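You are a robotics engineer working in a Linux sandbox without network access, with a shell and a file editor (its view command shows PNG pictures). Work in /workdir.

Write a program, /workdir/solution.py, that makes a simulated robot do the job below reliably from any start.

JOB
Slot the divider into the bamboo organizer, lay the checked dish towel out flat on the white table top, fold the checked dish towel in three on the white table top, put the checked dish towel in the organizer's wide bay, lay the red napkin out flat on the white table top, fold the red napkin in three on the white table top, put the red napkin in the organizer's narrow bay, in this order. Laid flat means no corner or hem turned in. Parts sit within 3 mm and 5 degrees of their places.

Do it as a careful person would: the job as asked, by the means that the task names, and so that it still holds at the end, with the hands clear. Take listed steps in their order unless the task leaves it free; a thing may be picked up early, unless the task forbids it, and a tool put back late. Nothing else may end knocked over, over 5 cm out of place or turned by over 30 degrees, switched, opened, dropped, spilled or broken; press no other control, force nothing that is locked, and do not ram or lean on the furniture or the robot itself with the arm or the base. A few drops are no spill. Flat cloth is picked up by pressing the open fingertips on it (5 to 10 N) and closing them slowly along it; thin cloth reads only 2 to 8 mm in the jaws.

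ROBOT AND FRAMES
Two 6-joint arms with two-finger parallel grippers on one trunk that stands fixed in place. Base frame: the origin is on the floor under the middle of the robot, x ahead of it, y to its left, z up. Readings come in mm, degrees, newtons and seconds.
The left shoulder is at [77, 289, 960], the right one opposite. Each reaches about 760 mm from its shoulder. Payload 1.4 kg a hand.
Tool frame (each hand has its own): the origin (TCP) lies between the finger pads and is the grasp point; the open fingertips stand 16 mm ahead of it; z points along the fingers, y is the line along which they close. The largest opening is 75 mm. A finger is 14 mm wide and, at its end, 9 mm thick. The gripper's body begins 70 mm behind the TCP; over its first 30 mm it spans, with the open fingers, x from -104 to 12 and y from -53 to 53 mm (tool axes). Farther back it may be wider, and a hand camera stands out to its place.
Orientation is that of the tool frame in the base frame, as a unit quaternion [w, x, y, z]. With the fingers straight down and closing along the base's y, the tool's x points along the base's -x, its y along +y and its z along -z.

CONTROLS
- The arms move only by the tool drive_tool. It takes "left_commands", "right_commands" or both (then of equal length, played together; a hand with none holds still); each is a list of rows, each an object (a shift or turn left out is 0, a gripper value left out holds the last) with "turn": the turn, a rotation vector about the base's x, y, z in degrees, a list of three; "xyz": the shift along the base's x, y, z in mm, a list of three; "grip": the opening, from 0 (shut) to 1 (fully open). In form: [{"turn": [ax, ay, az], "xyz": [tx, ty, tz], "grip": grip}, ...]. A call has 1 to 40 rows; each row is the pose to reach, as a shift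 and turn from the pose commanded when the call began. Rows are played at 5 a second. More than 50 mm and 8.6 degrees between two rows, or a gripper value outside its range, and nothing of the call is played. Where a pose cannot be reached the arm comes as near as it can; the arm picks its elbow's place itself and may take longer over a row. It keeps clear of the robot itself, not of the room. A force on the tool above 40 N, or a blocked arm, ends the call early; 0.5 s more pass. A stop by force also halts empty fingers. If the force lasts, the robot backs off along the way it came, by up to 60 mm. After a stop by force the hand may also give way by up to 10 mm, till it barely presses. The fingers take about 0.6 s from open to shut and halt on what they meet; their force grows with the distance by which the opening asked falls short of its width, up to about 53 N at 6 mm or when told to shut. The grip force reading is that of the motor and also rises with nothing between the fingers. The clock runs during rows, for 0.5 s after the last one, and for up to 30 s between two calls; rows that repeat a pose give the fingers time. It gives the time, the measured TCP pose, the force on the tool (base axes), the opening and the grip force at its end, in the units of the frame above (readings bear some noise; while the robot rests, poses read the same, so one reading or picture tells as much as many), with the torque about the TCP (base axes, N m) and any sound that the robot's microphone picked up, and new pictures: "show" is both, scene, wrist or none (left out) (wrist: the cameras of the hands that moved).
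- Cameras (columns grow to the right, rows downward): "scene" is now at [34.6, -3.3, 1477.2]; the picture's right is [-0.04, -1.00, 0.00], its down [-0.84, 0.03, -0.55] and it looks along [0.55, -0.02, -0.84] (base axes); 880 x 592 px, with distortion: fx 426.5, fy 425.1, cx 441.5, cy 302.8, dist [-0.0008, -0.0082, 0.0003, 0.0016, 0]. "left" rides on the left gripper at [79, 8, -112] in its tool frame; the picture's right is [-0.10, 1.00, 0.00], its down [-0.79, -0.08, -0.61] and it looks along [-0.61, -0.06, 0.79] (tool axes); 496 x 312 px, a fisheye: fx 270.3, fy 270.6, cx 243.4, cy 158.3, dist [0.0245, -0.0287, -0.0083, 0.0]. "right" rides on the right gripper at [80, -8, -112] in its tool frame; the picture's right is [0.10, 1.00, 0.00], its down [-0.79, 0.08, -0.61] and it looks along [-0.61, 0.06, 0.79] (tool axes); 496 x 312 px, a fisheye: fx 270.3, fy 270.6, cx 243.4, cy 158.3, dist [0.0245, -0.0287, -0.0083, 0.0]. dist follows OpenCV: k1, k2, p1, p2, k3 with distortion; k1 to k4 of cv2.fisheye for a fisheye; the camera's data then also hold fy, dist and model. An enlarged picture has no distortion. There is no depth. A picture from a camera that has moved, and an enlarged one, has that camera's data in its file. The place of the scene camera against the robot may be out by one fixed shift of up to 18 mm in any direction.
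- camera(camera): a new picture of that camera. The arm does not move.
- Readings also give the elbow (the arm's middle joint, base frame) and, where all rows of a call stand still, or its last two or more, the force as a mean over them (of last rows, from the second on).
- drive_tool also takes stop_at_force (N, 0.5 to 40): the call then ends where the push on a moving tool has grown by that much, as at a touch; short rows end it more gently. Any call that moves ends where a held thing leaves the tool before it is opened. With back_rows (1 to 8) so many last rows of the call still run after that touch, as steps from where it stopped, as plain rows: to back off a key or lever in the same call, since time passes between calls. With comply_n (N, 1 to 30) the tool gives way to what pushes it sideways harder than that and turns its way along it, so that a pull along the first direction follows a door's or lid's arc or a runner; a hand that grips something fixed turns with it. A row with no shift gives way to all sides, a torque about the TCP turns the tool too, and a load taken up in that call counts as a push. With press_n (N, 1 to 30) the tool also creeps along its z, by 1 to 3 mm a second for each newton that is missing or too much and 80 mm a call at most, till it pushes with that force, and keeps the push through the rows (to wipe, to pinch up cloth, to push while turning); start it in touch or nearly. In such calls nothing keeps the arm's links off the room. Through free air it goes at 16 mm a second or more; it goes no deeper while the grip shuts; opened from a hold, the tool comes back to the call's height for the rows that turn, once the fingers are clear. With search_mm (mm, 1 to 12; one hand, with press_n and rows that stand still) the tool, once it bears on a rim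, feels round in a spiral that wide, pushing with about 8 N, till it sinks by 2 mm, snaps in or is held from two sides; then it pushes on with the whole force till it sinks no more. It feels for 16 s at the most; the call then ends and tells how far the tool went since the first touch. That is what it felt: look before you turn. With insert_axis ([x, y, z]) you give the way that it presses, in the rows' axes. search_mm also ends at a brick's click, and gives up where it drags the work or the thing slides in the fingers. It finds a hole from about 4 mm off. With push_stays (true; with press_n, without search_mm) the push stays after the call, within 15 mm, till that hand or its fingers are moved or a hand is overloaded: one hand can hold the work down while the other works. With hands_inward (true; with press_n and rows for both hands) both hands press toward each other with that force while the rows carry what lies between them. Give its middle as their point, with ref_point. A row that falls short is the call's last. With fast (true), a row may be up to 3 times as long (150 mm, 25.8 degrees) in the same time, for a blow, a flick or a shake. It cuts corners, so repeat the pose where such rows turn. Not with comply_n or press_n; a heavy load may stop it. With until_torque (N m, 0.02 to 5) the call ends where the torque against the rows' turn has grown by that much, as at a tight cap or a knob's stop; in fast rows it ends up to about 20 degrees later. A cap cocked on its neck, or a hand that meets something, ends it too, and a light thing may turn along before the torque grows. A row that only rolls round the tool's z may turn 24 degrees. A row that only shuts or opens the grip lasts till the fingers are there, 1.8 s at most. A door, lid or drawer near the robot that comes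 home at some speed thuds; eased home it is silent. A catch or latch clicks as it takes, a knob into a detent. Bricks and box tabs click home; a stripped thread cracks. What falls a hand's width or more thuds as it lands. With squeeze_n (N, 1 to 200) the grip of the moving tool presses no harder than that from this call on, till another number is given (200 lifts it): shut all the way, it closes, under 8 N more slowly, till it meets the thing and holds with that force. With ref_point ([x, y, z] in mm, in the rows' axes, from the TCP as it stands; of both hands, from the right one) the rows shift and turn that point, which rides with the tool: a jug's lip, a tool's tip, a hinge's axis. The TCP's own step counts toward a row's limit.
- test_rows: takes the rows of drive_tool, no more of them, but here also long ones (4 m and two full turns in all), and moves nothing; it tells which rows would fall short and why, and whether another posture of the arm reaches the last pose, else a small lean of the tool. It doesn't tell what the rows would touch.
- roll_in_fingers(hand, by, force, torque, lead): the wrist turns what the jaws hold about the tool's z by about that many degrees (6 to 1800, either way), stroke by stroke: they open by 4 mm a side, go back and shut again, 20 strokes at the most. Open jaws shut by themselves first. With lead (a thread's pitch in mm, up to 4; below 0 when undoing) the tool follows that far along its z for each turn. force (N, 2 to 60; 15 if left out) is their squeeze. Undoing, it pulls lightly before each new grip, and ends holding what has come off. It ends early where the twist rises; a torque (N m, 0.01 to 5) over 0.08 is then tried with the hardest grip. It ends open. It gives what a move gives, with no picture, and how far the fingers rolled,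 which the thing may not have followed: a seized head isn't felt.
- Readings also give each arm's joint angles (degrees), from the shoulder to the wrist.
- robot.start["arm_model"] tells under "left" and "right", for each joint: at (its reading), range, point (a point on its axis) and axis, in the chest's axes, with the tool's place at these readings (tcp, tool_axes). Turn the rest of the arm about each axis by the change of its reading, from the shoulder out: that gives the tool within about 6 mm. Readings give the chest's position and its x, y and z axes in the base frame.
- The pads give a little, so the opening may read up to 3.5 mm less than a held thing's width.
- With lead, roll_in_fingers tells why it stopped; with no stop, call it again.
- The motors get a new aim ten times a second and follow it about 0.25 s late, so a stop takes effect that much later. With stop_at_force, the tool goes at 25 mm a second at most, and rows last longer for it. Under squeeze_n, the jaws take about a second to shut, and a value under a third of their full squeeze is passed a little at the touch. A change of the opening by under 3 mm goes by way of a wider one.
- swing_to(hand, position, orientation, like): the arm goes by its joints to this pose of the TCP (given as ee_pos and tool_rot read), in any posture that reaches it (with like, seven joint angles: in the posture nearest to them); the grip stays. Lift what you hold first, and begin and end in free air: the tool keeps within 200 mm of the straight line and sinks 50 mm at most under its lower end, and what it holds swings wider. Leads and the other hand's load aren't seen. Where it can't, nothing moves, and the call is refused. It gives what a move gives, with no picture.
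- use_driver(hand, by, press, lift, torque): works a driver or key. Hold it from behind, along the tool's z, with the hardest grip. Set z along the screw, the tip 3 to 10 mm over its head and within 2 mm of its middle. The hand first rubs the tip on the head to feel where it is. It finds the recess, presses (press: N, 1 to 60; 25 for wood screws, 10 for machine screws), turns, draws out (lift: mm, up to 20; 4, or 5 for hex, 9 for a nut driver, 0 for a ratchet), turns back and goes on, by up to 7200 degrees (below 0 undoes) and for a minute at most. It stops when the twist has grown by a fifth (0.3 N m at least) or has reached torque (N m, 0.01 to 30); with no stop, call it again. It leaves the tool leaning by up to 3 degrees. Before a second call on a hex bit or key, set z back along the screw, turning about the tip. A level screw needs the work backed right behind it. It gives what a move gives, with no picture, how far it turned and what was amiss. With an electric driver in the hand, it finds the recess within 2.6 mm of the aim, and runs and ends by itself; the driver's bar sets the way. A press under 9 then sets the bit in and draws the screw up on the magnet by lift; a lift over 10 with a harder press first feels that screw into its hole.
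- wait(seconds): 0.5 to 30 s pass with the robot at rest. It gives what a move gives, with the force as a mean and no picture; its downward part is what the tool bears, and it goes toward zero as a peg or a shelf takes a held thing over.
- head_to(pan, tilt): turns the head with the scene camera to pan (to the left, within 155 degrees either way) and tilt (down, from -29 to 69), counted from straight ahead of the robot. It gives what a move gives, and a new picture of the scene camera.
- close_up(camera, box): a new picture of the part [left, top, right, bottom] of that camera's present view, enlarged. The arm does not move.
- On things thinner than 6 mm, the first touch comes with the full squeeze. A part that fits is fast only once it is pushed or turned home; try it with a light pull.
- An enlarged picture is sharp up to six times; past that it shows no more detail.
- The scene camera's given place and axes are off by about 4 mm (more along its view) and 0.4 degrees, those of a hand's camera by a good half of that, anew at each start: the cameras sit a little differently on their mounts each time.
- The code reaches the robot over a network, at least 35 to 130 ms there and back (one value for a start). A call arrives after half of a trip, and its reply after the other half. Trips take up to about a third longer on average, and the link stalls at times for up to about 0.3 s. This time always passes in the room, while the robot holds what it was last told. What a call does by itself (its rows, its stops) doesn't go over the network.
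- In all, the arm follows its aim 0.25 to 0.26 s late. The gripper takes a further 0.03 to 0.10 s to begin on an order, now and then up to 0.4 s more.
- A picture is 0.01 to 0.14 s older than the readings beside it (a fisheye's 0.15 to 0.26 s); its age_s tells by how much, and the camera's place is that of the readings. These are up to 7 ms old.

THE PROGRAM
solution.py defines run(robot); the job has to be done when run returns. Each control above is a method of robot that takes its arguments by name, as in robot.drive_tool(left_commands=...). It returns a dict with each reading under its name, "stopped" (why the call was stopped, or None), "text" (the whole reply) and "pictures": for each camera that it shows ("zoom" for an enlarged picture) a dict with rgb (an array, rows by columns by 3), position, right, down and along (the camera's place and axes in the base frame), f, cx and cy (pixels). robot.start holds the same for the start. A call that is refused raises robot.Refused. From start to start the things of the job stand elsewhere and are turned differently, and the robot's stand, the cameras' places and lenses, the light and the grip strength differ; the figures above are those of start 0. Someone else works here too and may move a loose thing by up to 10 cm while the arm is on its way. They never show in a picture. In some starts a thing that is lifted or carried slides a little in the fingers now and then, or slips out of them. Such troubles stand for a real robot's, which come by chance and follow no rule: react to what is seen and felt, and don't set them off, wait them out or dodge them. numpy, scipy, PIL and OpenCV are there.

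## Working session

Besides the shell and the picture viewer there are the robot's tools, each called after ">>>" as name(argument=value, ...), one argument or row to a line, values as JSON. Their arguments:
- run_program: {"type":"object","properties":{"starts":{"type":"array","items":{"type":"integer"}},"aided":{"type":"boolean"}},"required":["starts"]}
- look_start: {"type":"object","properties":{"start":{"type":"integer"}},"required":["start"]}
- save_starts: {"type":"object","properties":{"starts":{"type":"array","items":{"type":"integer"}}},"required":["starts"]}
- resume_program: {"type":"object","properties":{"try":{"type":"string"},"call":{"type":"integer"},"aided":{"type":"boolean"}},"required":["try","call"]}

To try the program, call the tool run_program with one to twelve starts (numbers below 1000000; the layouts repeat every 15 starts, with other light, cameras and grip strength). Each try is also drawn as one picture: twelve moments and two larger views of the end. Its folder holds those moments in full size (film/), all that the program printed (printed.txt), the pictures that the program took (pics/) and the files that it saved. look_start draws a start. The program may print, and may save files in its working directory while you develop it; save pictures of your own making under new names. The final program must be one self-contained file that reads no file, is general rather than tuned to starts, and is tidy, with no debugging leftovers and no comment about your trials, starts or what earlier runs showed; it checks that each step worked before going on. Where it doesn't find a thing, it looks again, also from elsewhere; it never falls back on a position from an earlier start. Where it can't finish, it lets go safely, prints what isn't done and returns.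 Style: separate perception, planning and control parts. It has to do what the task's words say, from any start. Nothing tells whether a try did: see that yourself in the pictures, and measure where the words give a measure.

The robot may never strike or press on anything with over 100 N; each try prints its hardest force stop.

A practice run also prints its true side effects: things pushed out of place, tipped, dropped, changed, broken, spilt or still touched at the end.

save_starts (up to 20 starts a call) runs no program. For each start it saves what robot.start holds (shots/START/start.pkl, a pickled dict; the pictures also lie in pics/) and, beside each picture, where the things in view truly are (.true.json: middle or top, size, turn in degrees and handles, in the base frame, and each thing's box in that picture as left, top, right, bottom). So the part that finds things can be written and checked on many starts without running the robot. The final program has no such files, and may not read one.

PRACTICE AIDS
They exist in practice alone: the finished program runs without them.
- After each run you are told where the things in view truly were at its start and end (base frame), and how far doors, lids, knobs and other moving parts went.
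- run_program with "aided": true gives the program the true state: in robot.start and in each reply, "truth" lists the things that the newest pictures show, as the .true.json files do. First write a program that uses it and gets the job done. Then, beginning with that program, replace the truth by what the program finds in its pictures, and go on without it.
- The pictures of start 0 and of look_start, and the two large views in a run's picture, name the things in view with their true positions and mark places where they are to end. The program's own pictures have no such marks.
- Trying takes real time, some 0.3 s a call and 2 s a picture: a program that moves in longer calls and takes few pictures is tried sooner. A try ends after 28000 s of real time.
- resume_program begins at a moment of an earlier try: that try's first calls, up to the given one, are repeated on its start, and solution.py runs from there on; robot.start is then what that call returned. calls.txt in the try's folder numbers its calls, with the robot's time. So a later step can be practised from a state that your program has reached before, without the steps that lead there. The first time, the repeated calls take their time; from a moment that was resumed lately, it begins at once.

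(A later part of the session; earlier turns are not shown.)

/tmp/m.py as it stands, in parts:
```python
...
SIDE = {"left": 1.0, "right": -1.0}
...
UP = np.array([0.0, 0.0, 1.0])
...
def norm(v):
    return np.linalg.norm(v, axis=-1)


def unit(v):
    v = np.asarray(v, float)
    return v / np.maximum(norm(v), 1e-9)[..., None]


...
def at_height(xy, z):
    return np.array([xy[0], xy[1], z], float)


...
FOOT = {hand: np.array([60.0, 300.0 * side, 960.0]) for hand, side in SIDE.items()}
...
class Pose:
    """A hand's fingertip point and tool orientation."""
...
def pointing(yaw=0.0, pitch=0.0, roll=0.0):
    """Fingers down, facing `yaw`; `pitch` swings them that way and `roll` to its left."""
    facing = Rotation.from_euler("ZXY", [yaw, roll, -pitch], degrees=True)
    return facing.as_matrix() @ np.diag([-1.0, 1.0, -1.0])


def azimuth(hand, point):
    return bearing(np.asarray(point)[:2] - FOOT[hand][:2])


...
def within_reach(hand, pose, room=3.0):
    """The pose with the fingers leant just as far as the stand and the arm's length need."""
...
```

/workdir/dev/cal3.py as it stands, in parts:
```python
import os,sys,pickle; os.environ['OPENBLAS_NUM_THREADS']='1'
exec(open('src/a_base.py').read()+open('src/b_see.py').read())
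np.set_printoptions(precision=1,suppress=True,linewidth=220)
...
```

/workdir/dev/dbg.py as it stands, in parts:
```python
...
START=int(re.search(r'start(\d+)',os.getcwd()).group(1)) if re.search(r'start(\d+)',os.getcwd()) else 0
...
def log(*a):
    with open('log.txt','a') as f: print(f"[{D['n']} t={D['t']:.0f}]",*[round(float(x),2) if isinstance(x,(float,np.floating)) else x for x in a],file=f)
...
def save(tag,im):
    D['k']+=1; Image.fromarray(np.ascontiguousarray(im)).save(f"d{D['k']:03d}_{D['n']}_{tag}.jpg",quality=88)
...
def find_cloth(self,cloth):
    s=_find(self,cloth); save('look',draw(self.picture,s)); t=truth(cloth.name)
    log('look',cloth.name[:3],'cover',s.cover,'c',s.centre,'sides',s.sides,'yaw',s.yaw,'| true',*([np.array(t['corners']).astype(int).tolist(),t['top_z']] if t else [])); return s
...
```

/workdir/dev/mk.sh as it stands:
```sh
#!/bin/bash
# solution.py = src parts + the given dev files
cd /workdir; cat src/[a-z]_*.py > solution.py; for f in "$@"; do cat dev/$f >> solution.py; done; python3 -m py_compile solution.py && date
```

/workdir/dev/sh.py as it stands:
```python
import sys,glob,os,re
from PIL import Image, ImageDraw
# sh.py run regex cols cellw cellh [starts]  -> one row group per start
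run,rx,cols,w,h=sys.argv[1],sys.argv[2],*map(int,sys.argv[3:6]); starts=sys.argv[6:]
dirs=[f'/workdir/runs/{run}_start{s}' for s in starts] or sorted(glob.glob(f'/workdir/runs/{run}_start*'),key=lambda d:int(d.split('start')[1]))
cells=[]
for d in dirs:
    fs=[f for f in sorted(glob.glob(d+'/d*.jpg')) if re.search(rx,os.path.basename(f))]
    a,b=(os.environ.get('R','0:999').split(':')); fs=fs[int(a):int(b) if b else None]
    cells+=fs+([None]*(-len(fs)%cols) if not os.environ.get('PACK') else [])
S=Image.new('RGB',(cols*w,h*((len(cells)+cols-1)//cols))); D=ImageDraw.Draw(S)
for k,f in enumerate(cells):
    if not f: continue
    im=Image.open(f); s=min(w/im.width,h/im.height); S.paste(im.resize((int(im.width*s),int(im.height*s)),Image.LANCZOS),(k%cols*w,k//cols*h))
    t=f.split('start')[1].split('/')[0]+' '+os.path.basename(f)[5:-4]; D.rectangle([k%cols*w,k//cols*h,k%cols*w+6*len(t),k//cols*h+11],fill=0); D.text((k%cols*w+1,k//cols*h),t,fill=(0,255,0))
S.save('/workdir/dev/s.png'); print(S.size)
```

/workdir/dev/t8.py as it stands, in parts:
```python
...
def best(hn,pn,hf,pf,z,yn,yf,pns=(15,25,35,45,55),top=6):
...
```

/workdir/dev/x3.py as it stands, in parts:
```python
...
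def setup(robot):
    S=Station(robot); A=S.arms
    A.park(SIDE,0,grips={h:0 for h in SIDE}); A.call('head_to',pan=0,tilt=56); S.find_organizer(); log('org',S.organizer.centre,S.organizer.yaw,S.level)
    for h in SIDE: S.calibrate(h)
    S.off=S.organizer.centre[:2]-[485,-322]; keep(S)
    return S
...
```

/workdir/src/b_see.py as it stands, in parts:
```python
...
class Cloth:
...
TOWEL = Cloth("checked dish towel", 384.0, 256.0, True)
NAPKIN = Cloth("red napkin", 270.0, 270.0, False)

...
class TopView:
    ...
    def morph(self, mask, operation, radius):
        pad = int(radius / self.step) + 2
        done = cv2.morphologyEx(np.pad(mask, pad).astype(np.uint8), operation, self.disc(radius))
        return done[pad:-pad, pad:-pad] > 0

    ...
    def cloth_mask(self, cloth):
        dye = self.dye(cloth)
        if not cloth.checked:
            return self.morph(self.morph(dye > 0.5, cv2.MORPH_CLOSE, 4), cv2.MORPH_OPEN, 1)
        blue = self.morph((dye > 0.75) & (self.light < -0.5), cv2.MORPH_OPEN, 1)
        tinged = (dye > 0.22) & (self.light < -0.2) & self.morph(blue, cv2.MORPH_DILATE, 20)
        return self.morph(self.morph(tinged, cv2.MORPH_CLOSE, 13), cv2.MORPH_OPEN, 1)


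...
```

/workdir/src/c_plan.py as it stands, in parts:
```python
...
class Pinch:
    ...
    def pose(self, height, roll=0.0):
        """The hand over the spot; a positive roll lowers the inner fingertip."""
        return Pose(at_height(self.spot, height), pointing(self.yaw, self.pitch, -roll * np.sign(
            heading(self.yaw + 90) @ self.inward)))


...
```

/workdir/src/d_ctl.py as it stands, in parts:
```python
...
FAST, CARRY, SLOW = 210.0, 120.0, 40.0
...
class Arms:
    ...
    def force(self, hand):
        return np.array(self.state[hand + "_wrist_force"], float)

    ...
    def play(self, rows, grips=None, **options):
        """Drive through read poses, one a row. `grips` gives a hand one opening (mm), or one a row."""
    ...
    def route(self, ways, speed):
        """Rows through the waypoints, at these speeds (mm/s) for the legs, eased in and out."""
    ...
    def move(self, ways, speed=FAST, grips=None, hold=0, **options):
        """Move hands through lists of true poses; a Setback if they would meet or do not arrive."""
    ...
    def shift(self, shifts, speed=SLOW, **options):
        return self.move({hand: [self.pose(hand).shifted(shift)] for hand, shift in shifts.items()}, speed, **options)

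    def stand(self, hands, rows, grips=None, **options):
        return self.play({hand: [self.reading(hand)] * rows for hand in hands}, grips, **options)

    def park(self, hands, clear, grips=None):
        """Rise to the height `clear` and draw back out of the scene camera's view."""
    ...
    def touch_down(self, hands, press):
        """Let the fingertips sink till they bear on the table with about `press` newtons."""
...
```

```bash
cd /workdir; for i in 0 1 2 3 4 5 6 7 8 9 10 11; do echo -n "$i: "; grep -E "look|Setback|!" runs/026_start$i/log.txt | tail -n +2 | cut -c1-200; done; R=-1: PACK=1 python3 dev/sh.py 026 'look' 4 420 380
```

```text
0: [60 t=105]    ! left hand out of reach, approached as far as the arm can: row 3 (row 3: the arm is stretched; short by 1.0 mm and 0.0 degrees)
[64 t=111] look red cover 0.22 c [467.5  38.9] sides [263.4 107.9] yaw -41.0 | true [[326, 76, 753], [521, -72, 757], [557, -46, 747], [391, 100, 765]] 793.0
1: [65 t=132] look red cover 0.31 c [468.9  21. ] sides [243.7 138.1] yaw -61.83 | true [[352, 85, 758], [509, -63, 760], [581, -50, 742], [431, 132, 741]] 784.0
2: [72 t=116]    ! left hand out of reach, approached as far as the arm can: row 4 (row 4: the arm is stretched; short by 5.0 mm and 0.0 degrees)
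[73 t=117]    ! stopped in row 2 (left hand): the force on the tool passed its limit at 40 N (the readings are from after the stop); the commanded pose is now the measured one
    raise Setback(stopped)
<run_path>.Setback: stopped in row 2 (left hand): the force on the tool passed its limit at 40 N (the readings are from after the stop); the commanded pose is now the measured one
3: [59 t=97]    ! left hand out of reach, approached as far as the arm can: row 2 (row 2: the arm is stretched; short by 0.0 mm and 0.0 degrees)
[63 t=102] look red cover 0.52 c [526.5  86.3] sides [243.1 205.5] yaw 61.56 | true [[379, 21, 744], [556, -69, 744], [627, 147, 742], [498, 229, 741]] 759.0
4: [60 t=102]    ! left hand out of reach, approached as far as the arm can: row 3 (row 3: the arm is stretched; short by 2.0 mm and 0.0 degrees)
    raise Setback("a hand did not arrive")
<run_path>.Setback: a hand did not arrive
5: [63 t=115] look red cover 0.33 c [421.1  42.8] sides [312.5 136.9] yaw -12.91 | true [[329, -6, 748], [575, -43, 757], [574, -31, 741], [281, 103, 746]] 766.0
6: [63 t=105] look red cover 0.48 c [512.5  80.5] sides [244.8 192.4] yaw 68.15 | true [[371, 8, 747], [554, -58, 741], [591, 151, 741], [476, 227, 741]] 762.0
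7: [70 t=115]    ! left hand out of reach, approached as far as the arm can: row 4 (row 4: the arm can't take that pose from this posture; short by 4.0 mm and 0.0 degrees)
[74 t=120] look red cover 0.32 c [461.3   5.7] sides [219.7 148.9] yaw 85.51 | true [[369, -56, 741], [487, -92, 741], [482, 114, 741], [383, 120, 741]] 799.0
8: [63 t=111] look red cover 0.56 c [432.3 102.6] sides [240.5 198.5] yaw -63.99 | true [[316, 173, 741], [394, -40, 754], [577, 34, 741], [462, 241, 741]] 776.0
9: 10: [57 t=98]    ! left hand out of reach, approached as far as the arm can: row 2 (row 2: joint 4 at its end (1 is at the shoulder); short by 4.0 mm and 0.0 degrees)
[61 t=107]    ! left hand out of reach, approached as far as the arm can: row 2 (row 2: the arm can't take that pose from this posture; short by 0.0 mm and 0.0 degrees)
[65 t=112] look red cover 0.25 c [452.3   5.6] sides [209.3 133.7] yaw -56.29 | true [[370, 66, 757], [466, -71, 740], [561, -46, 751], [428, 95, 747]] 777.0
11: [61 t=103]    ! left hand out of reach, approached as far as the arm can: row 3 (row 3: the arm can't take that pose from this posture; short by 0.0 mm and 0.0 degrees)
[62 t=104]    ! stopped in row 2 (left hand): the force on the tool passed its limit at 45 N (the readings are from after the stop); the commanded pose is now the measured one
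    raise Setback(stopped)
<run_path>.Setback: stopped in row 2 (left hand): the force on the tool passed its limit at 45 N (the readings are from after the stop); the commanded pose is now the measured one
(1680, 1140)
```

View /workdir/dev/s.png

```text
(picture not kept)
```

```bash
cd /workdir; grep -h -E "take|span" runs/019_start*/log.txt | cut -c1-110 | head -40; (R=0:1 PACK=1 python3 dev/sh.py 019 'look' 2 600 520 3 10; cp dev/s.png dev/s1.png; R=1:2 PACK=1 python3 dev/sh.py 019 'look' 4 400 290); python3 -c "
from PIL import Image
a,b=Image.open('dev/s1.png'),Image.open('dev/s.png'); S=Image.new('RGB',(1600,a.height+b.height)); S.paste(a,(0,0)); S.paste(b,(0,a.height)); S.save('dev/s.png')"
```

```text
[43 t=61] take seq pleat3 {'left': (57, 0, np.float64(30.0)), 'right': (-11, 0, np.float64(30.0))}
[62 t=99]    span 252 231 pull 12.5
[72 t=117] take pleat 0.02 {'left': (-10, 0, np.float64(30.0)), 'right': (1, 0, np.float64(30.0))}
  File "solution.py", line 1146, in take_edge
[43 t=58] take seq edge {'left': (42, -15, np.float64(30.0)), 'right': (-12, 0, np.float64(30.0))}
[66 t=96]    span 326 314 pull 10.7
[43 t=62] take seq pleat {'left': (43, -15, np.float64(30.0)), 'right': (-11, 0, np.float64(30.0))}
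[66 t=101]    span 302 290 pull 11.0
[75 t=118] take pleat2 0.01 {'left': (5, 0, np.float64(30.0)), 'right': (5, 0, np.float64(30.0))}
[89 t=151]    span 304 290 pull 6.9
[99 t=171] t',sh.centre-S.off,sh.yaw,sh.depth,sh.span)
[43 t=58] take cross 0.53 {'left': (9, -45, np.float64(24.0)), 'right': (35, 45, np.float64(36.0))}
[63 t=88]    span 372 361 pull 9.9
[72 t=106] take pleat3 0.08 {'left': (43, 0, np.float64(30.0)), 'right': (2, 0, np.float64(30.0))}
[96 t=140]    span 318 318 pull 2.8
[44 t=60] take seq pleat {'left': (56, 0, np.float64(30.0)), 'right': (-12, 0, np.float64(30.0))}
    lay3(S,take_edge(S,seen,{h:(c.point,c.edges) for h,c in C.items()},k1),k1,True,pre); seen=S.find_cloth(TOW
[44 t=58] take cross 0.61 {'left': (11, -45, np.float64(24.0)), 'right': (35, 45, np.float64(36.0))}
[65 t=89]    span 372 357 pull 16.1
[75 t=108] take pleat 0.01 {'left': (8, 0, np.float64(30.0)), 'right': (3, 0, np.float64(30.0))}
[93 t=134]    span 335 326 pull 8.6
[103 t=154] t',sh.centre-S.off,sh.yaw,sh.depth,sh.span)
[43 t=57] take seq pleat3 {'left': (43, -15, np.float64(30.0)), 'right': (-10, 0, np.float64(30.0))}
[69 t=98]    span 316 304 pull 14.8
[81 t=122] take pleat2 0.01 {'left': (5, 0, np.float64(30.0)), 'right': (4, 0, np.float64(30.0))}
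[94 t=149]    span 296 286 pull 7.6
[43 t=58] take seq edge {'left': (41, -15, np.float64(30.0)), 'right': (-11, 0, np.float64(30.0))}
[65 t=94]    span 318 307 pull 9.2
[44 t=60] take seq pleat {'left': (43, -15, np.float64(30.0)), 'right': (-12, 0, np.float64(30.0))}
[66 t=96]    span 294 280 pull 11.9
[78 t=121] take pleat 0.07 {'left': (-61, 0, np.float64(30.0)), 'right': (6, 0, np.float64(30.0))}
[93 t=146]    span 302 290 pull 8.2
[103 t=166] t',sh.centre-S.off,sh.yaw,sh.depth,sh.span)
[44 t=62] take cross 0.93 {'left': (4, -60, np.float64(30.0)), 'right': (33, 45, np.float64(36.0))}
[62 t=90]    span 356 348 pull 7.3
[73 t=116] take pleat2 0.01 {'left': (5, 0, np.float64(30.0)), 'right': (2, 0, np.float64(30.0))}
[87 t=143]    span 304 293 pull 7.8
[43 t=61] take seq pleat3 {'left': (47, -15, np.float64(30.0)), 'right': (-10, 0, np.float64(30.0))}
[69 t=105]    span 316 303 pull 7.8
[79 t=123] take pleat3 0.01 {'left': (3, 0, np.float64(30.0)), 'right': (7, 0, np.float64(30.0))}
(1200, 520)
(1600, 870)
```

View /workdir/dev/s.png

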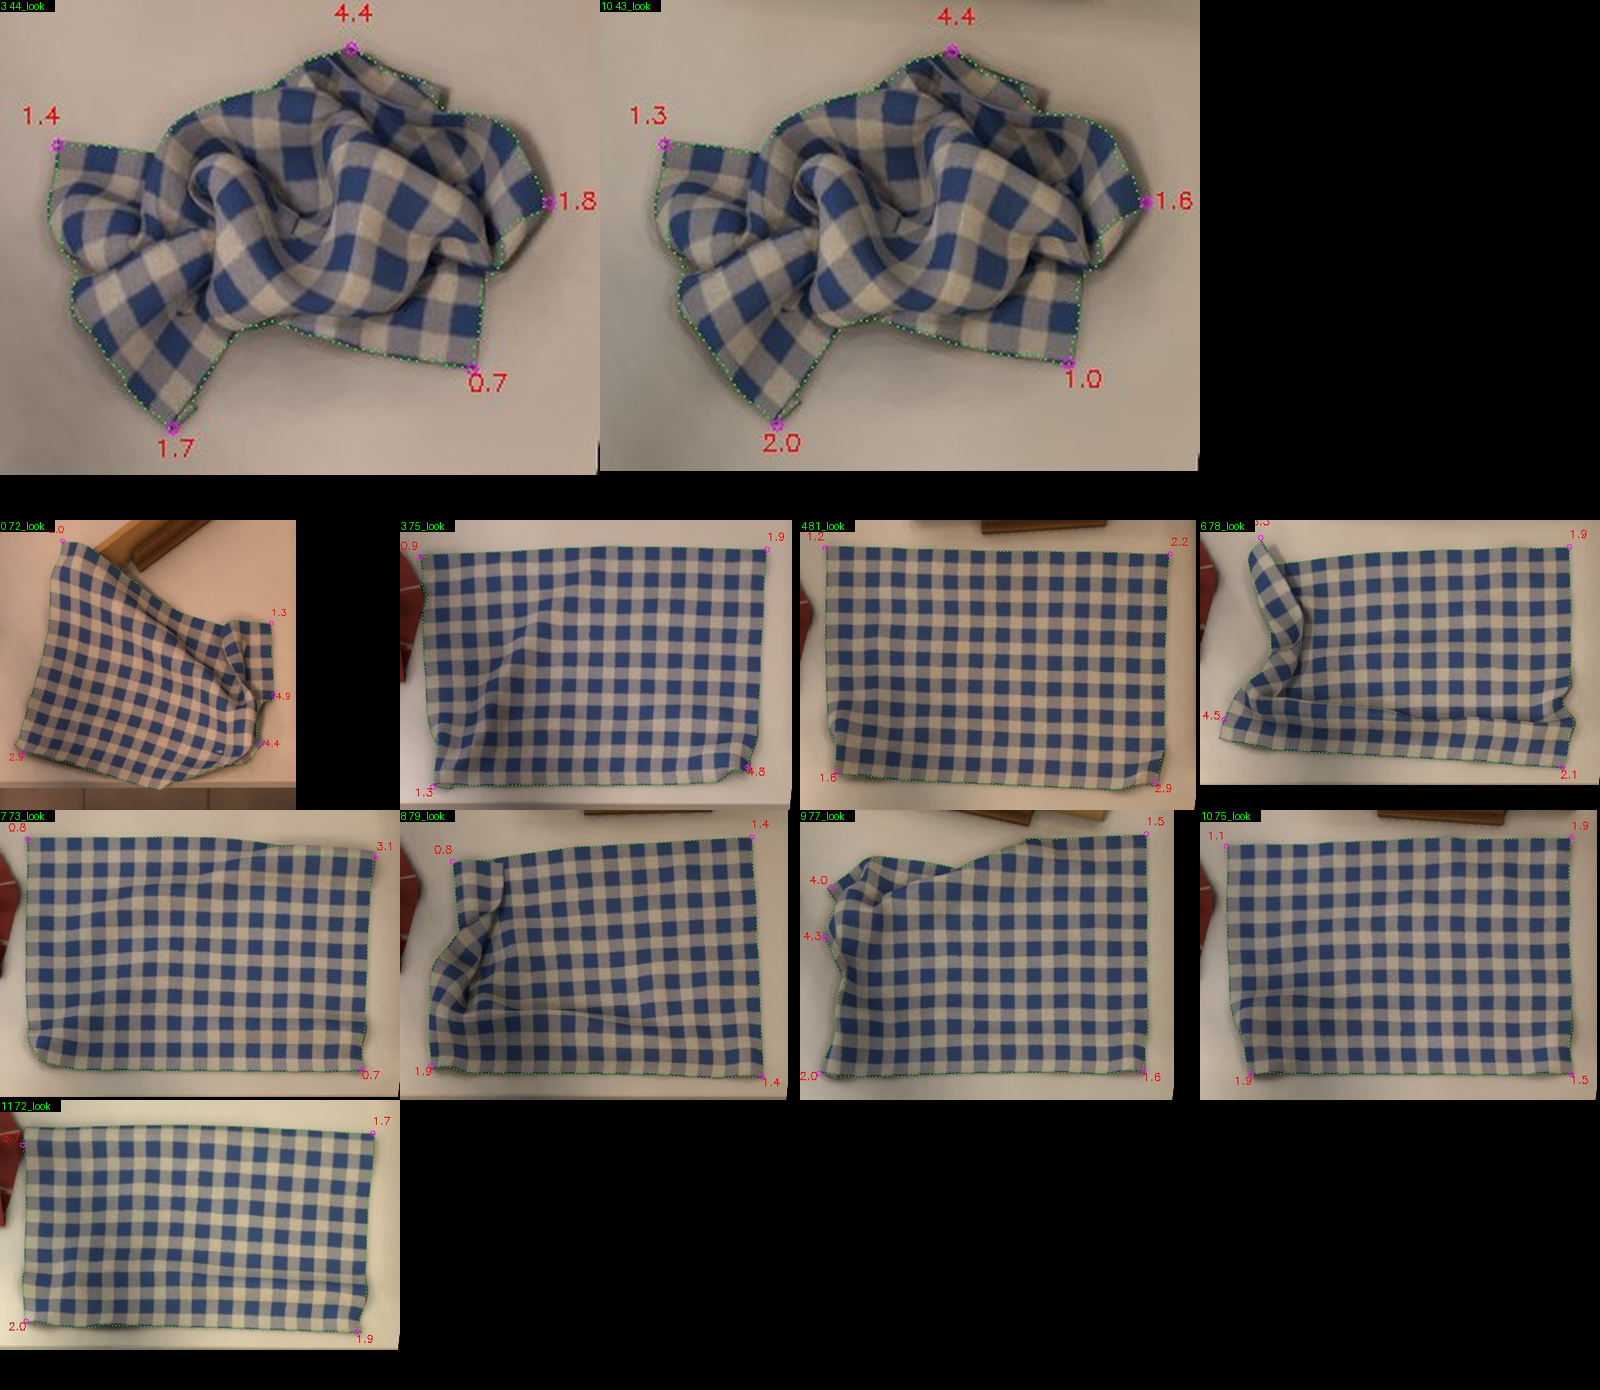

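```bash
cd /workdir; python3 - <<'E'
s=open('src/b_see.py').read()
s=s.replace('NAPKIN = Cloth("red napkin", 270.0, 270.0, False)','NAPKIN = Cloth("red napkin", 240.0, 240.0, False)')
s=s.replace("return self.morph(self.morph(dye > 0.5, cv2.MORPH_CLOSE, 4), cv2.MORPH_OPEN, 1)","return self.morph(self.morph(dye > 0.5, cv2.MORPH_CLOSE, 4 + self.step), cv2.MORPH_OPEN, 1)")
open('src/b_see.py','w').write(s)
E
cat > dev/x11.py <<'E'
def dump_towel(S):
    A=S.arms; P=lambda x,y,z,yaw=30,p=10: Pose(np.array([x+S.off[0],y+S.off[1],S.level+z]),pointing(yaw,p))
    A.move({'right':[P(450,50,130),P(450,50,6)]},[FAST,CARRY],grips={'right':75}); A.touch_down(['right'],7); A.stand(['right'],3,{'right':0},press_n=7)
    A.move({'right':[P(450,0,330),P(450,-290,330,0),P(480,-290,70,0)]}); A.stand(['right'],2,{'right':75}); A.park(['right'],S.level+150)
def slide(S,h,a,b,V):
    A=S.arms; w=V['w']; P=lambda p,z: within_reach(h,Pose(at_height(p,S.level+z),pointing(azimuth(h,p),V['pitch'])),12)
    A.move({h:[P(a,100),P(a,20),P(a,6)]},[FAST,CARRY,SLOW],grips={h:w}); A.touch_down([h],V['F']); dz=A.pose(h).tip[2]-S.level
    n=int(norm(b-a)/40)+1; rows=A.route({h:[P(a+(b-a)*k/n,dz) for k in range(1,n+1)]},V['v'])
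    st=A.play(rows,press_n=V['F'],insert_axis=[0,0,-1]); log('slide',h,a.round(),b.round(),'dz',dz,A.pose(h).tip[2]-S.level,'err',A.pose(h).tip[:2]-b,'F',A.force(h),st)
    A.shift({h:UP*20},60); A.park([h],S.level+120)
def spread(S,cloth,yc,V,n):
    home=np.array([308+cloth.width/2,yc])+S.off; half=np.array([cloth.width,cloth.length])/2
    for _ in range(n):
        seen=S.find_cloth(cloth); best=-1e9,None; mid=seen.line.mean(0)
        for c in seen.corners:
            sg=np.sign(unit(c.point-mid)+0.5*c.outward); goal=home+sg*half; a=c.point-c.outward*20; b=goal-unit(sg)*20
            hs=[h for h in SIDE if max(norm(p-FOOT[h][:2]) for p in (a,b))<615]
            if not hs: continue
            h=min(hs,key=lambda h:norm(a-FOOT[h][:2])); gain=min(norm(b-a),120)*(1 if (b-a)@unit(c.point-mid)>0 else 0.2)-25*c.flaw
            if gain>best[0]: best=gain,(h,a,b)
        if best[1] is None: break
        slide(S,*best[1],V)
    S.find_cloth(cloth)
@guarded
def run(robot):
    S=setup(robot); V=[dict(w=0,F=5,v=50,pitch=10),dict(w=0,F=8,v=50,pitch=25),dict(w=20,F=7,v=50,pitch=25),dict(w=0,F=3,v=80,pitch=25)][START%4]; log(V)
    spread(S,TOWEL,55,V,5); dump_towel(S); spread(S,NAPKIN,100,V,3)
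E
dev/mk.sh dbg.py x3.py x6.py x7.py x11.py
```

```text
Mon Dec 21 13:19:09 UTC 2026
```

>>> run_program(
  starts=[0,1,2,3],
  aided=true,
)

```text
start 0: the program ran to its end; ended at 195 s after 109 calls; force stops 0; side effects: none; picture: runs/027_start0/film.png
truly, at the start (base frame, mm): bamboo divider middle [633.0, 25.0, 772.0], turned -69.0 degrees; checked dish towel middle [470.0, 50.0, 759.0]; white table top top [635.0, -22.0, 740.0], turned 90.0 degrees; organizer's wide bay top [485.0, -260.0, 744.0], turned 0.0 degrees; red napkin middle [466.0, 354.0, 762.0]; organizer's narrow bay top [485.0, -406.0, 744.0], turned 0.0 degrees; bamboo organizer middle [485.0, -322.0, 762.0], turned 0.0 degrees; slotted rest middle [633.0, 25.0, 751.0], turned -69.0 degrees
truly, at the end (base frame, mm): bamboo divider middle [667.0, -79.0, 772.0], turned -21.0 degrees; checked dish towel middle [456.0, -274.0, 772.0]; white table top top [635.0, -22.0, 740.0], turned 90.0 degrees; organizer's wide bay top [485.0, -260.0, 744.0], turned 0.0 degrees; red napkin middle [395.0, 88.0, 741.0]; organizer's narrow bay top [485.0, -406.0, 744.0], turned 0.0 degrees; bamboo organizer middle [485.0, -322.0, 762.0], turned 0.0 degrees

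start 1: the program ran to its end; ended at 69 s after 47 calls; force stops 0; side effects: none; picture: runs/027_start1/film.png
truly, at the start (base frame, mm): bamboo divider middle [677.0, 41.0, 772.0], turned -92.0 degrees; checked dish towel middle [470.0, 49.0, 759.0]; white table top top [635.0, -22.0, 740.0], turned 90.0 degrees; organizer's wide bay top [485.0, -261.0, 744.0], turned 0.0 degrees; red napkin middle [466.0, 353.0, 762.0]; organizer's narrow bay top [485.0, -407.0, 744.0], turned 0.0 degrees; bamboo organizer middle [485.0, -322.0, 762.0], turned 0.0 degrees
truly, at the end (base frame, mm): bamboo divider middle [677.0, 41.0, 772.0], turned -92.0 degrees; checked dish towel middle [447.0, 16.0, 752.0]; white table top top [635.0, -22.0, 740.0], turned 90.0 degrees; organizer's wide bay top [485.0, -261.0, 744.0], turned 0.0 degrees; red napkin middle [466.0, 353.0, 762.0]; organizer's narrow bay top [485.0, -407.0, 744.0], turned 0.0 degrees; bamboo organizer middle [485.0, -322.0, 762.0], turned 0.0 degrees; slotted rest middle [677.0, 41.0, 751.0], turned -92.0 degrees
EXC

start 2: the program ran to its end; ended at 84 s after 55 calls; force stops 0; side effects: check towel is still touched; picture: runs/027_start2/film.png
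truly, at the start (base frame, mm): bamboo divider middle [674.0, 7.0, 772.0], turned -107.0 degrees; checked dish towel middle [470.0, 49.0, 759.0]; white table top top [635.0, -22.0, 740.0], turned 90.0 degrees; organizer's wide bay top [485.0, -261.0, 744.0], turned 0.0 degrees; red napkin middle [466.0, 353.0, 762.0]; organizer's narrow bay top [485.0, -407.0, 744.0], turned 0.0 degrees; bamboo organizer middle [485.0, -322.0, 762.0], turned 0.0 degrees; slotted rest middle [674.0, 7.0, 751.0], turned -107.0 degrees
truly, at the end (base frame, mm): bamboo divider middle [674.0, 7.0, 772.0], turned -107.0 degrees; checked dish towel middle [424.0, 74.0, 746.0]; white table top top [635.0, -22.0, 740.0], turned 90.0 degrees; organizer's wide bay top [485.0, -261.0, 744.0], turned 0.0 degrees; red napkin middle [466.0, 353.0, 762.0]; organizer's narrow bay top [485.0, -407.0, 744.0], turned 0.0 degrees; bamboo organizer middle [485.0, -322.0, 762.0], turned 0.0 degrees; slotted rest middle [674.0, 7.0, 751.0], turned -107.0 degrees
EXC

start 3: the program ran to its end; ended at 174 s after 108 calls; force stops 0; side effects: none; picture: runs/027_start3/film.png
truly, at the start (base frame, mm): bamboo divider middle [653.0, 1.0, 772.0], turned -86.0 degrees; checked dish towel middle [470.0, 49.0, 759.0]; white table top top [635.0, -22.0, 740.0], turned 90.0 degrees; organizer's wide bay top [485.0, -261.0, 744.0], turned 0.0 degrees; red napkin middle [466.0, 353.0, 762.0]; organizer's narrow bay top [485.0, -407.0, 744.0], turned 0.0 degrees; bamboo organizer middle [485.0, -322.0, 762.0], turned 0.0 degrees; slotted rest middle [653.0, 1.0, 751.0], turned -86.0 degrees
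truly, at the end (base frame, mm): bamboo divider middle [653.0, 1.0, 772.0], turned -86.0 degrees; checked dish towel middle [466.0, -280.0, 770.0]; white table top top [635.0, -22.0, 740.0], turned 90.0 degrees; organizer's wide bay top [485.0, -261.0, 744.0], turned 0.0 degrees; red napkin middle [433.0, 93.0, 741.0]; organizer's narrow bay top [485.0, -407.0, 744.0], turned 0.0 degrees; bamboo organizer middle [485.0, -322.0, 762.0], turned 0.0 degrees
```

```bash
cd /workdir; for i in 0 1 2 3; do echo "$i: "; grep -E "slide|Setback|!" runs/027_start$i/log.txt | cut -c1-170; done; R=1:10 python3 dev/sh.py 027 'look' 9 220 190
```

```text
0: 
[47 t=72] slide right [418. -21.] [ 320. -111.] dz 3.28 3.51 err [12.2  9.1] F [3.  2.2 7.4] None
[54 t=86] slide left [386. 135.] [320. 244.] dz 2.94 1.31 err [ 9.5 -7.2] F [ 1.  -1.8  6.5] None
[61 t=98] slide left [519. 193.] [548. 244.] dz 2.08 2.13 err [ 0.3 -3.9] F [-5.8 -0.4  4.6] None
[68 t=111] slide right [314. -76.] [ 320. -111.] dz 3.88 3.42 err [2.2 6. ] F [0.7 2.1 6.8] None
[76 t=124] slide left [319. 217.] [320. 244.] dz 1.83 1.48 err [-0.2 -5.6] F [ 0.8 -2.2  7. ] None
[91 t=163] slide left [545. 311.] [532.   6.] dz 1.31 5.82 err [5.8 4.3] F [1.7 1.4 6.6] None
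[98 t=177] slide left [389.  97.] [320.   6.] dz 3.0 5.73 err [6.6 2.3] F [ 2.2  0.5 10. ] None
[105 t=191] slide left [415. 206.] [320. 217.] dz 1.75 1.31 err [14.9 -2.9] F [2.9 0.2 7.2] None
1: 
[46 t=68] slide right [420. -40.] [ 322. -130.] dz 5.04 2.99 err [23.4 17.9] F [ 2.6  2.7 11. ] None
    slide(S,*best[1],V)
  File "solution.py", line 1228, in slide
    raise Setback("a hand did not arrive")
<run_path>.Setback: a hand did not arrive
2: 
[47 t=70] slide right [429. -38.] [ 331. -129.] dz 6.43 1.98 err [21.1 14.9] F [0.9 2.  7.5] None
[54 t=83] slide left [394. 118.] [331. 227.] dz 5.11 7.9 err [23.4 -9.8] F [ 2.7 -2.1  8.8] None
[55 t=84]    ! left hand out of reach, approached as far as the arm can: row 3 (row 3: the arm would meet the robot's body; short by 6.0 mm and 0.0 degrees)
    slide(S,*best[1],V)
  File "solution.py", line 1228, in slide
    raise Setback("a hand did not arrive")
<run_path>.Setback: a hand did not arrive
3: 
[47 t=66] slide right [420. -22.] [ 322. -113.] dz 5.98 4.67 err [14.8 11.4] F [2.  2.1 5.2] None
[54 t=79] slide left [389. 134.] [322. 243.] dz 3.47 2.38 err [14.4 -7.5] F [ 0.6 -1.7  5.3] None
[61 t=90] slide left [512. 181.] [550. 243.] dz 1.85 1.99 err [ 3.3 -2.2] F [-3.3 -0.2  2.9] None
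[68 t=101] slide left [323. 226.] [322. 243.] dz 2.68 3.12 err [ 3.  -2.3] F [ 0.5 -0.6  2.9] None
[75 t=111] slide left [326. 236.] [322. 243.] dz 2.86 3.49 err [ 3.  -1.2] F [ 0.9 -1.5  0.2] None
[90 t=146] slide left [547. 309.] [534.   4.] dz 1.64 3.7 err [ 6.4 -1.1] F [-3.8  3.4  4.9] None
[97 t=159] slide left [357. 100.] [322.   4.] dz 2.68 4.21 err [ 5.6 -2.1] F [-0.6  2.1  4. ] None
[104 t=170] slide left [356. 219.] [322. 216.] dz 1.6 1.79 err [ 9.8 -1.4] F [ 2.  -0.4  3.2] None
(1980, 570)
```

View /workdir/dev/s.png

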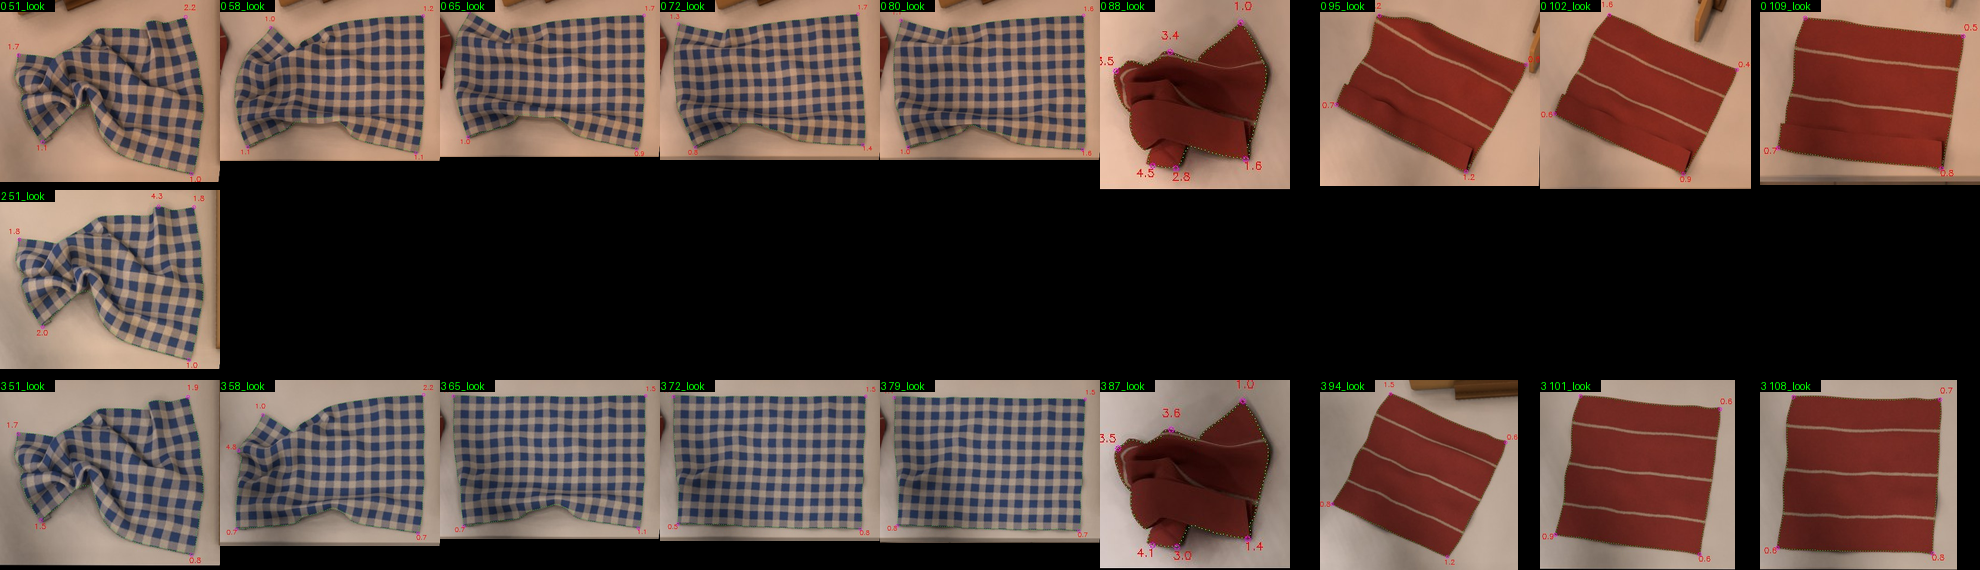

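```bash
cd /workdir; grep -h look runs/027_start3/log.txt runs/027_start0/log.txt | cut -c1-200; python3 - <<'E'
import glob
from PIL import Image
f=sorted(glob.glob('runs/027_start3/d*look.jpg')); g=sorted(glob.glob('runs/027_start0/d*look.jpg'))
ims=[Image.open(x) for x in (f[5],f[9],g[9])]; S=Image.new('RGB',(1900,560)); x=0
for im in ims: im=im.resize((int(im.width*1.6),int(im.height*1.6)),Image.LANCZOS); S.paste(im,(x,0)); x+=im.width
S.save('dev/s.png')
E
```

```text
[44 t=58] look che cover 0.29 c [471.7  52.6] sides [245.7 170.4] yaw -77.68 | true [[371, 108, 741], [403, -46, 741], [545, -16, 748], [517, 165, 743]] 799.0
[51 t=71] look che cover 0.55 c [428.6  18.1] sides [309.9 264.5] yaw -83.41 | true [[365, 124, 743], [311, -130, 741], [575, -121, 741], [516, 165, 742]] 795.0
[58 t=83] look che cover 0.78 c [439.9  57.5] sides [360.3 266.1] yaw 88.68 | true [[311, 229, 741], [303, -124, 741], [569, -130, 741], [529, 176, 746]] 775.0
[65 t=95] look che cover 0.92 c [435.5  67.7] sides [383. 264.] yaw 89.84 | true [[307, 229, 741], [302, -123, 741], [567, -133, 741], [564, 247, 745]] 772.0
[72 t=105] look che cover 0.98 c [436.5  69.3] sides [382.7 265.2] yaw 89.07 | true [[311, 241, 741], [301, -126, 741], [565, -134, 741], [564, 247, 745]] 757.0
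[79 t=115] look che cover 0.99 c [434.5  70.2] sides [382.  265.3] yaw 89.04 | true [[309, 243, 741], [299, -123, 741], [562, -133, 741], [565, 248, 745]] 758.0
[87 t=136] look red cover 0.29 c [477.4 350.1] sides [160.2 140.7] yaw -71.28 | true [[414, 399, 741], [418, 287, 741], [564, 294, 746], [516, 414, 753]] 804.0
[94 t=151] look red cover 0.96 c [491.4 145.4] sides [244.3 240.8] yaw 64.75 | true [[337, 83, 741], [552, -24, 741], [640, 190, 741], [435, 299, 741]] 751.0
[101 t=164] look red cover 0.98 c [448.9  98. ] sides [245.9 244.6] yaw -7.81 | true [[311, -16, 741], [556, -48, 741], [576, 184, 741], [345, 227, 741]] 747.0
[108 t=174] look red cover 0.98 c [433.4 105.7] sides [249.2 242.9] yaw 88.16 | true [[308, -20, 741], [553, -32, 741], [555, 200, 741], [318, 225, 741]] 747.0
[44 t=62] look che cover 0.29 c [469.9  54.4] sides [246.9 169.7] yaw -78.33 | true [[371, 108, 741], [403, -45, 741], [545, -16, 748], [517, 165, 743]] 799.0
[51 t=76] look che cover 0.55 c [425.6  19.7] sides [307.2 264.5] yaw -81.47 | true [[365, 124, 743], [314, -128, 741], [576, -115, 741], [515, 165, 742]] 795.0
[58 t=90] look che cover 0.74 c [435.   82.1] sides [367.5 266. ] yaw 88.03 | true [[309, 229, 741], [298, -100, 741], [564, -111, 741], [506, 216, 741]] 774.0
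[65 t=103] look che cover 0.81 c [432.5  87.7] sides [377.4 266. ] yaw 88.89 | true [[298, -99, 741], [564, -111, 741], [570, 231, 743], [321, 236, 741]] 773.0
[72 t=115] look che cover 0.87 c [427.   74.9] sides [380.1 265.8] yaw -86.95 | true [[302, 212, 741], [306, -128, 741], [571, -116, 741], [551, 242, 744]] 773.0
[80 t=128] look che cover 0.88 c [427.7  81. ] sides [378.8 266.1] yaw -88.94 | true [[304, 231, 741], [300, -116, 741], [566, -116, 741], [556, 242, 744]] 772.0
[88 t=150] look red cover 0.29 c [474.3 353.2] sides [161.5 141.3] yaw -71.35 | true [[414, 399, 741], [418, 287, 741], [564, 294, 746], [516, 414, 753]] 804.0
[95 t=168] look red cover 0.78 c [507.8 148.9] sides [252.8 199.8] yaw 64.28 | true [[369, 78, 746], [547, -19, 741], [615, 215, 756], [480, 288, 741]] 758.0
[102 t=182] look red cover 0.82 c [442.8  71.9] sides [253.6 198.1] yaw 66.16 | true [[305, -5, 746], [486, -96, 741], [580, 121, 741], [408, 212, 742]] 753.0
[109 t=194] look red cover 0.83 c [403.3  98.4] sides [251.3 202.3] yaw 83.03 | true [[292, -17, 747], [492, -50, 741], [518, 184, 741], [325, 224, 741]] 753.0
```

View /workdir/dev/s.png

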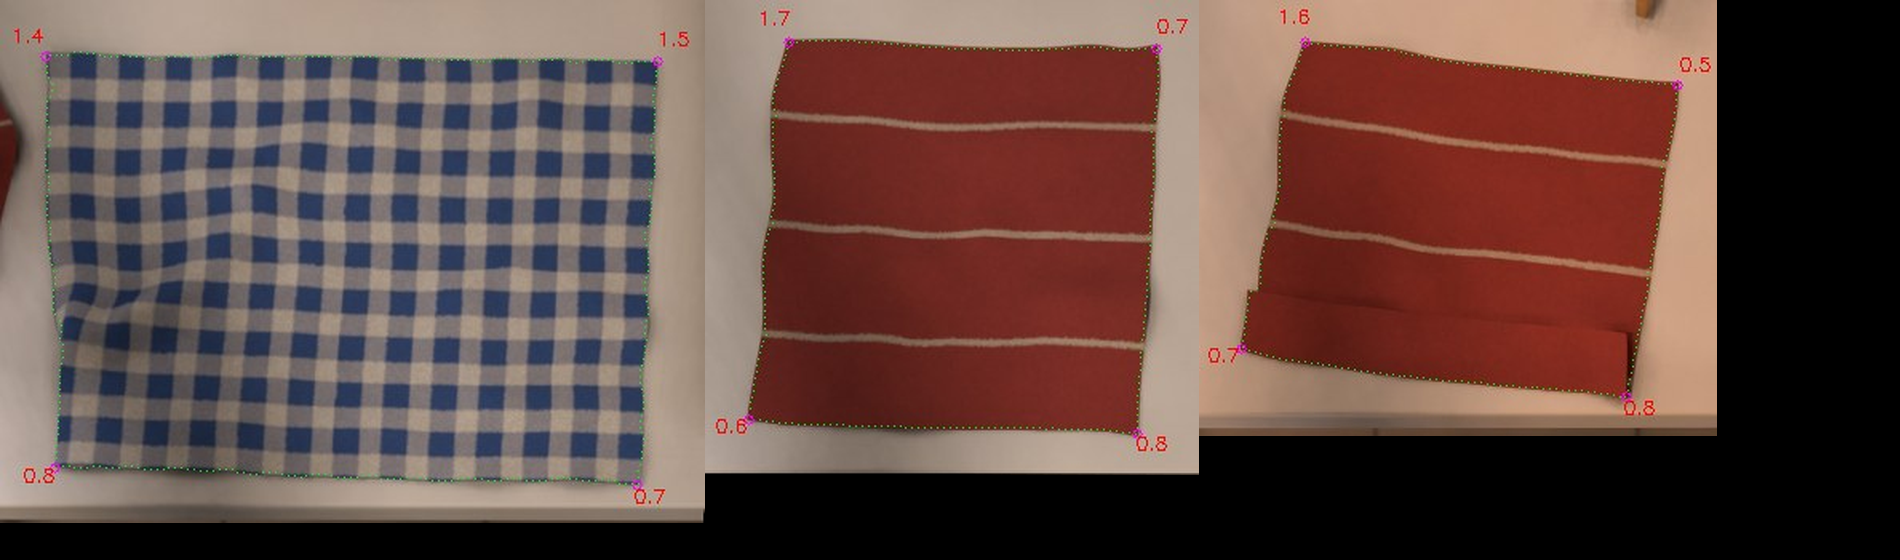

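```bash
cd /workdir; cat dev/divreach.py; grep -l -i "divider" dev/e*.py dev/t*.py; ls runs/00[2-8]_start0/ | head -60 | tr '\n' ' '
```

```text
import sys; sys.path.insert(0,'dev')
from kin import *
import json
d=pickle.load(open('shots/0/start.pkl','rb'))
A={h:Arm(d['arm_model'][h]) for h in('left','right')}
L={0:(633,25,-69),1:(677,41,-92),2:(674,7,-107),3:(653,1,-86),6:(610,19,-91),7:(704,-12,-117),9:(628,69,-102),11:(722,-64,-88),13:(693,1,-64),14:(673,-45,-90)}
for k,(x,y,yaw) in L.items():
    u=np.array([np.cos(np.radians(yaw)),np.sin(np.radians(yaw)),0]); n=np.cross([0,0,1],u)  # n ~ +x
    print(k,(x,y,yaw))
    for h in A:
        sg=1 if h=='right' else -1
        out=[]
        for s in (0,60,130):
            p=np.array([x,y,790])+sg*s*u
            best=None
            for lean in range(0,70,5):
                for th in (0,15,30,45,60,-15,-30):
                    for flip in (1,-1):
                        z0=np.cos(np.radians(th))*np.array([0,0,-1.])-sg*np.sin(np.radians(th))*u
                        Q=R.from_rotvec(np.radians(lean)*np.cross([0,0,-1],n)).as_matrix()
                        z=Q@z0; yv=Q@n*flip; M=np.c_[np.cross(yv,z),yv,z]
                        az=np.degrees(np.arctan2(p[1]+sg*300,p[0]-60))*sg
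                        q,e=A[h].ik(p,M,np.array([az,70,40,30,90,80.*flip*sg]))
                        if e>1:
                            q,e=A[h].ik(p,M,np.array([az,70,40,30,90,-80.*flip*sg]))
                        if e<1: best=(s,lean,th,flip); break
                    if best:break
                if best:break
            out.append(best)
        print('   ',h,out)
dev/e1.py
dev/e2.py
runs/002_start0/: calls.txt film film.png pics printed.txt solution.py  runs/003_start0/: calls.txt film film.png pics printed.txt solution.py  runs/004_start0/: calls.txt film film.png pics printed.txt solution.py  runs/005_start0/: calls.txt film film.png pics printed.txt solution.py  runs/006_start0/: calls.txt film film.png pics printed.txt solution.py  runs/007_start0/: calls.txt film film.png pics printed.txt solution.py  runs/008_start0/: calls.txt film film.png pics printed.txt solution.py 
```

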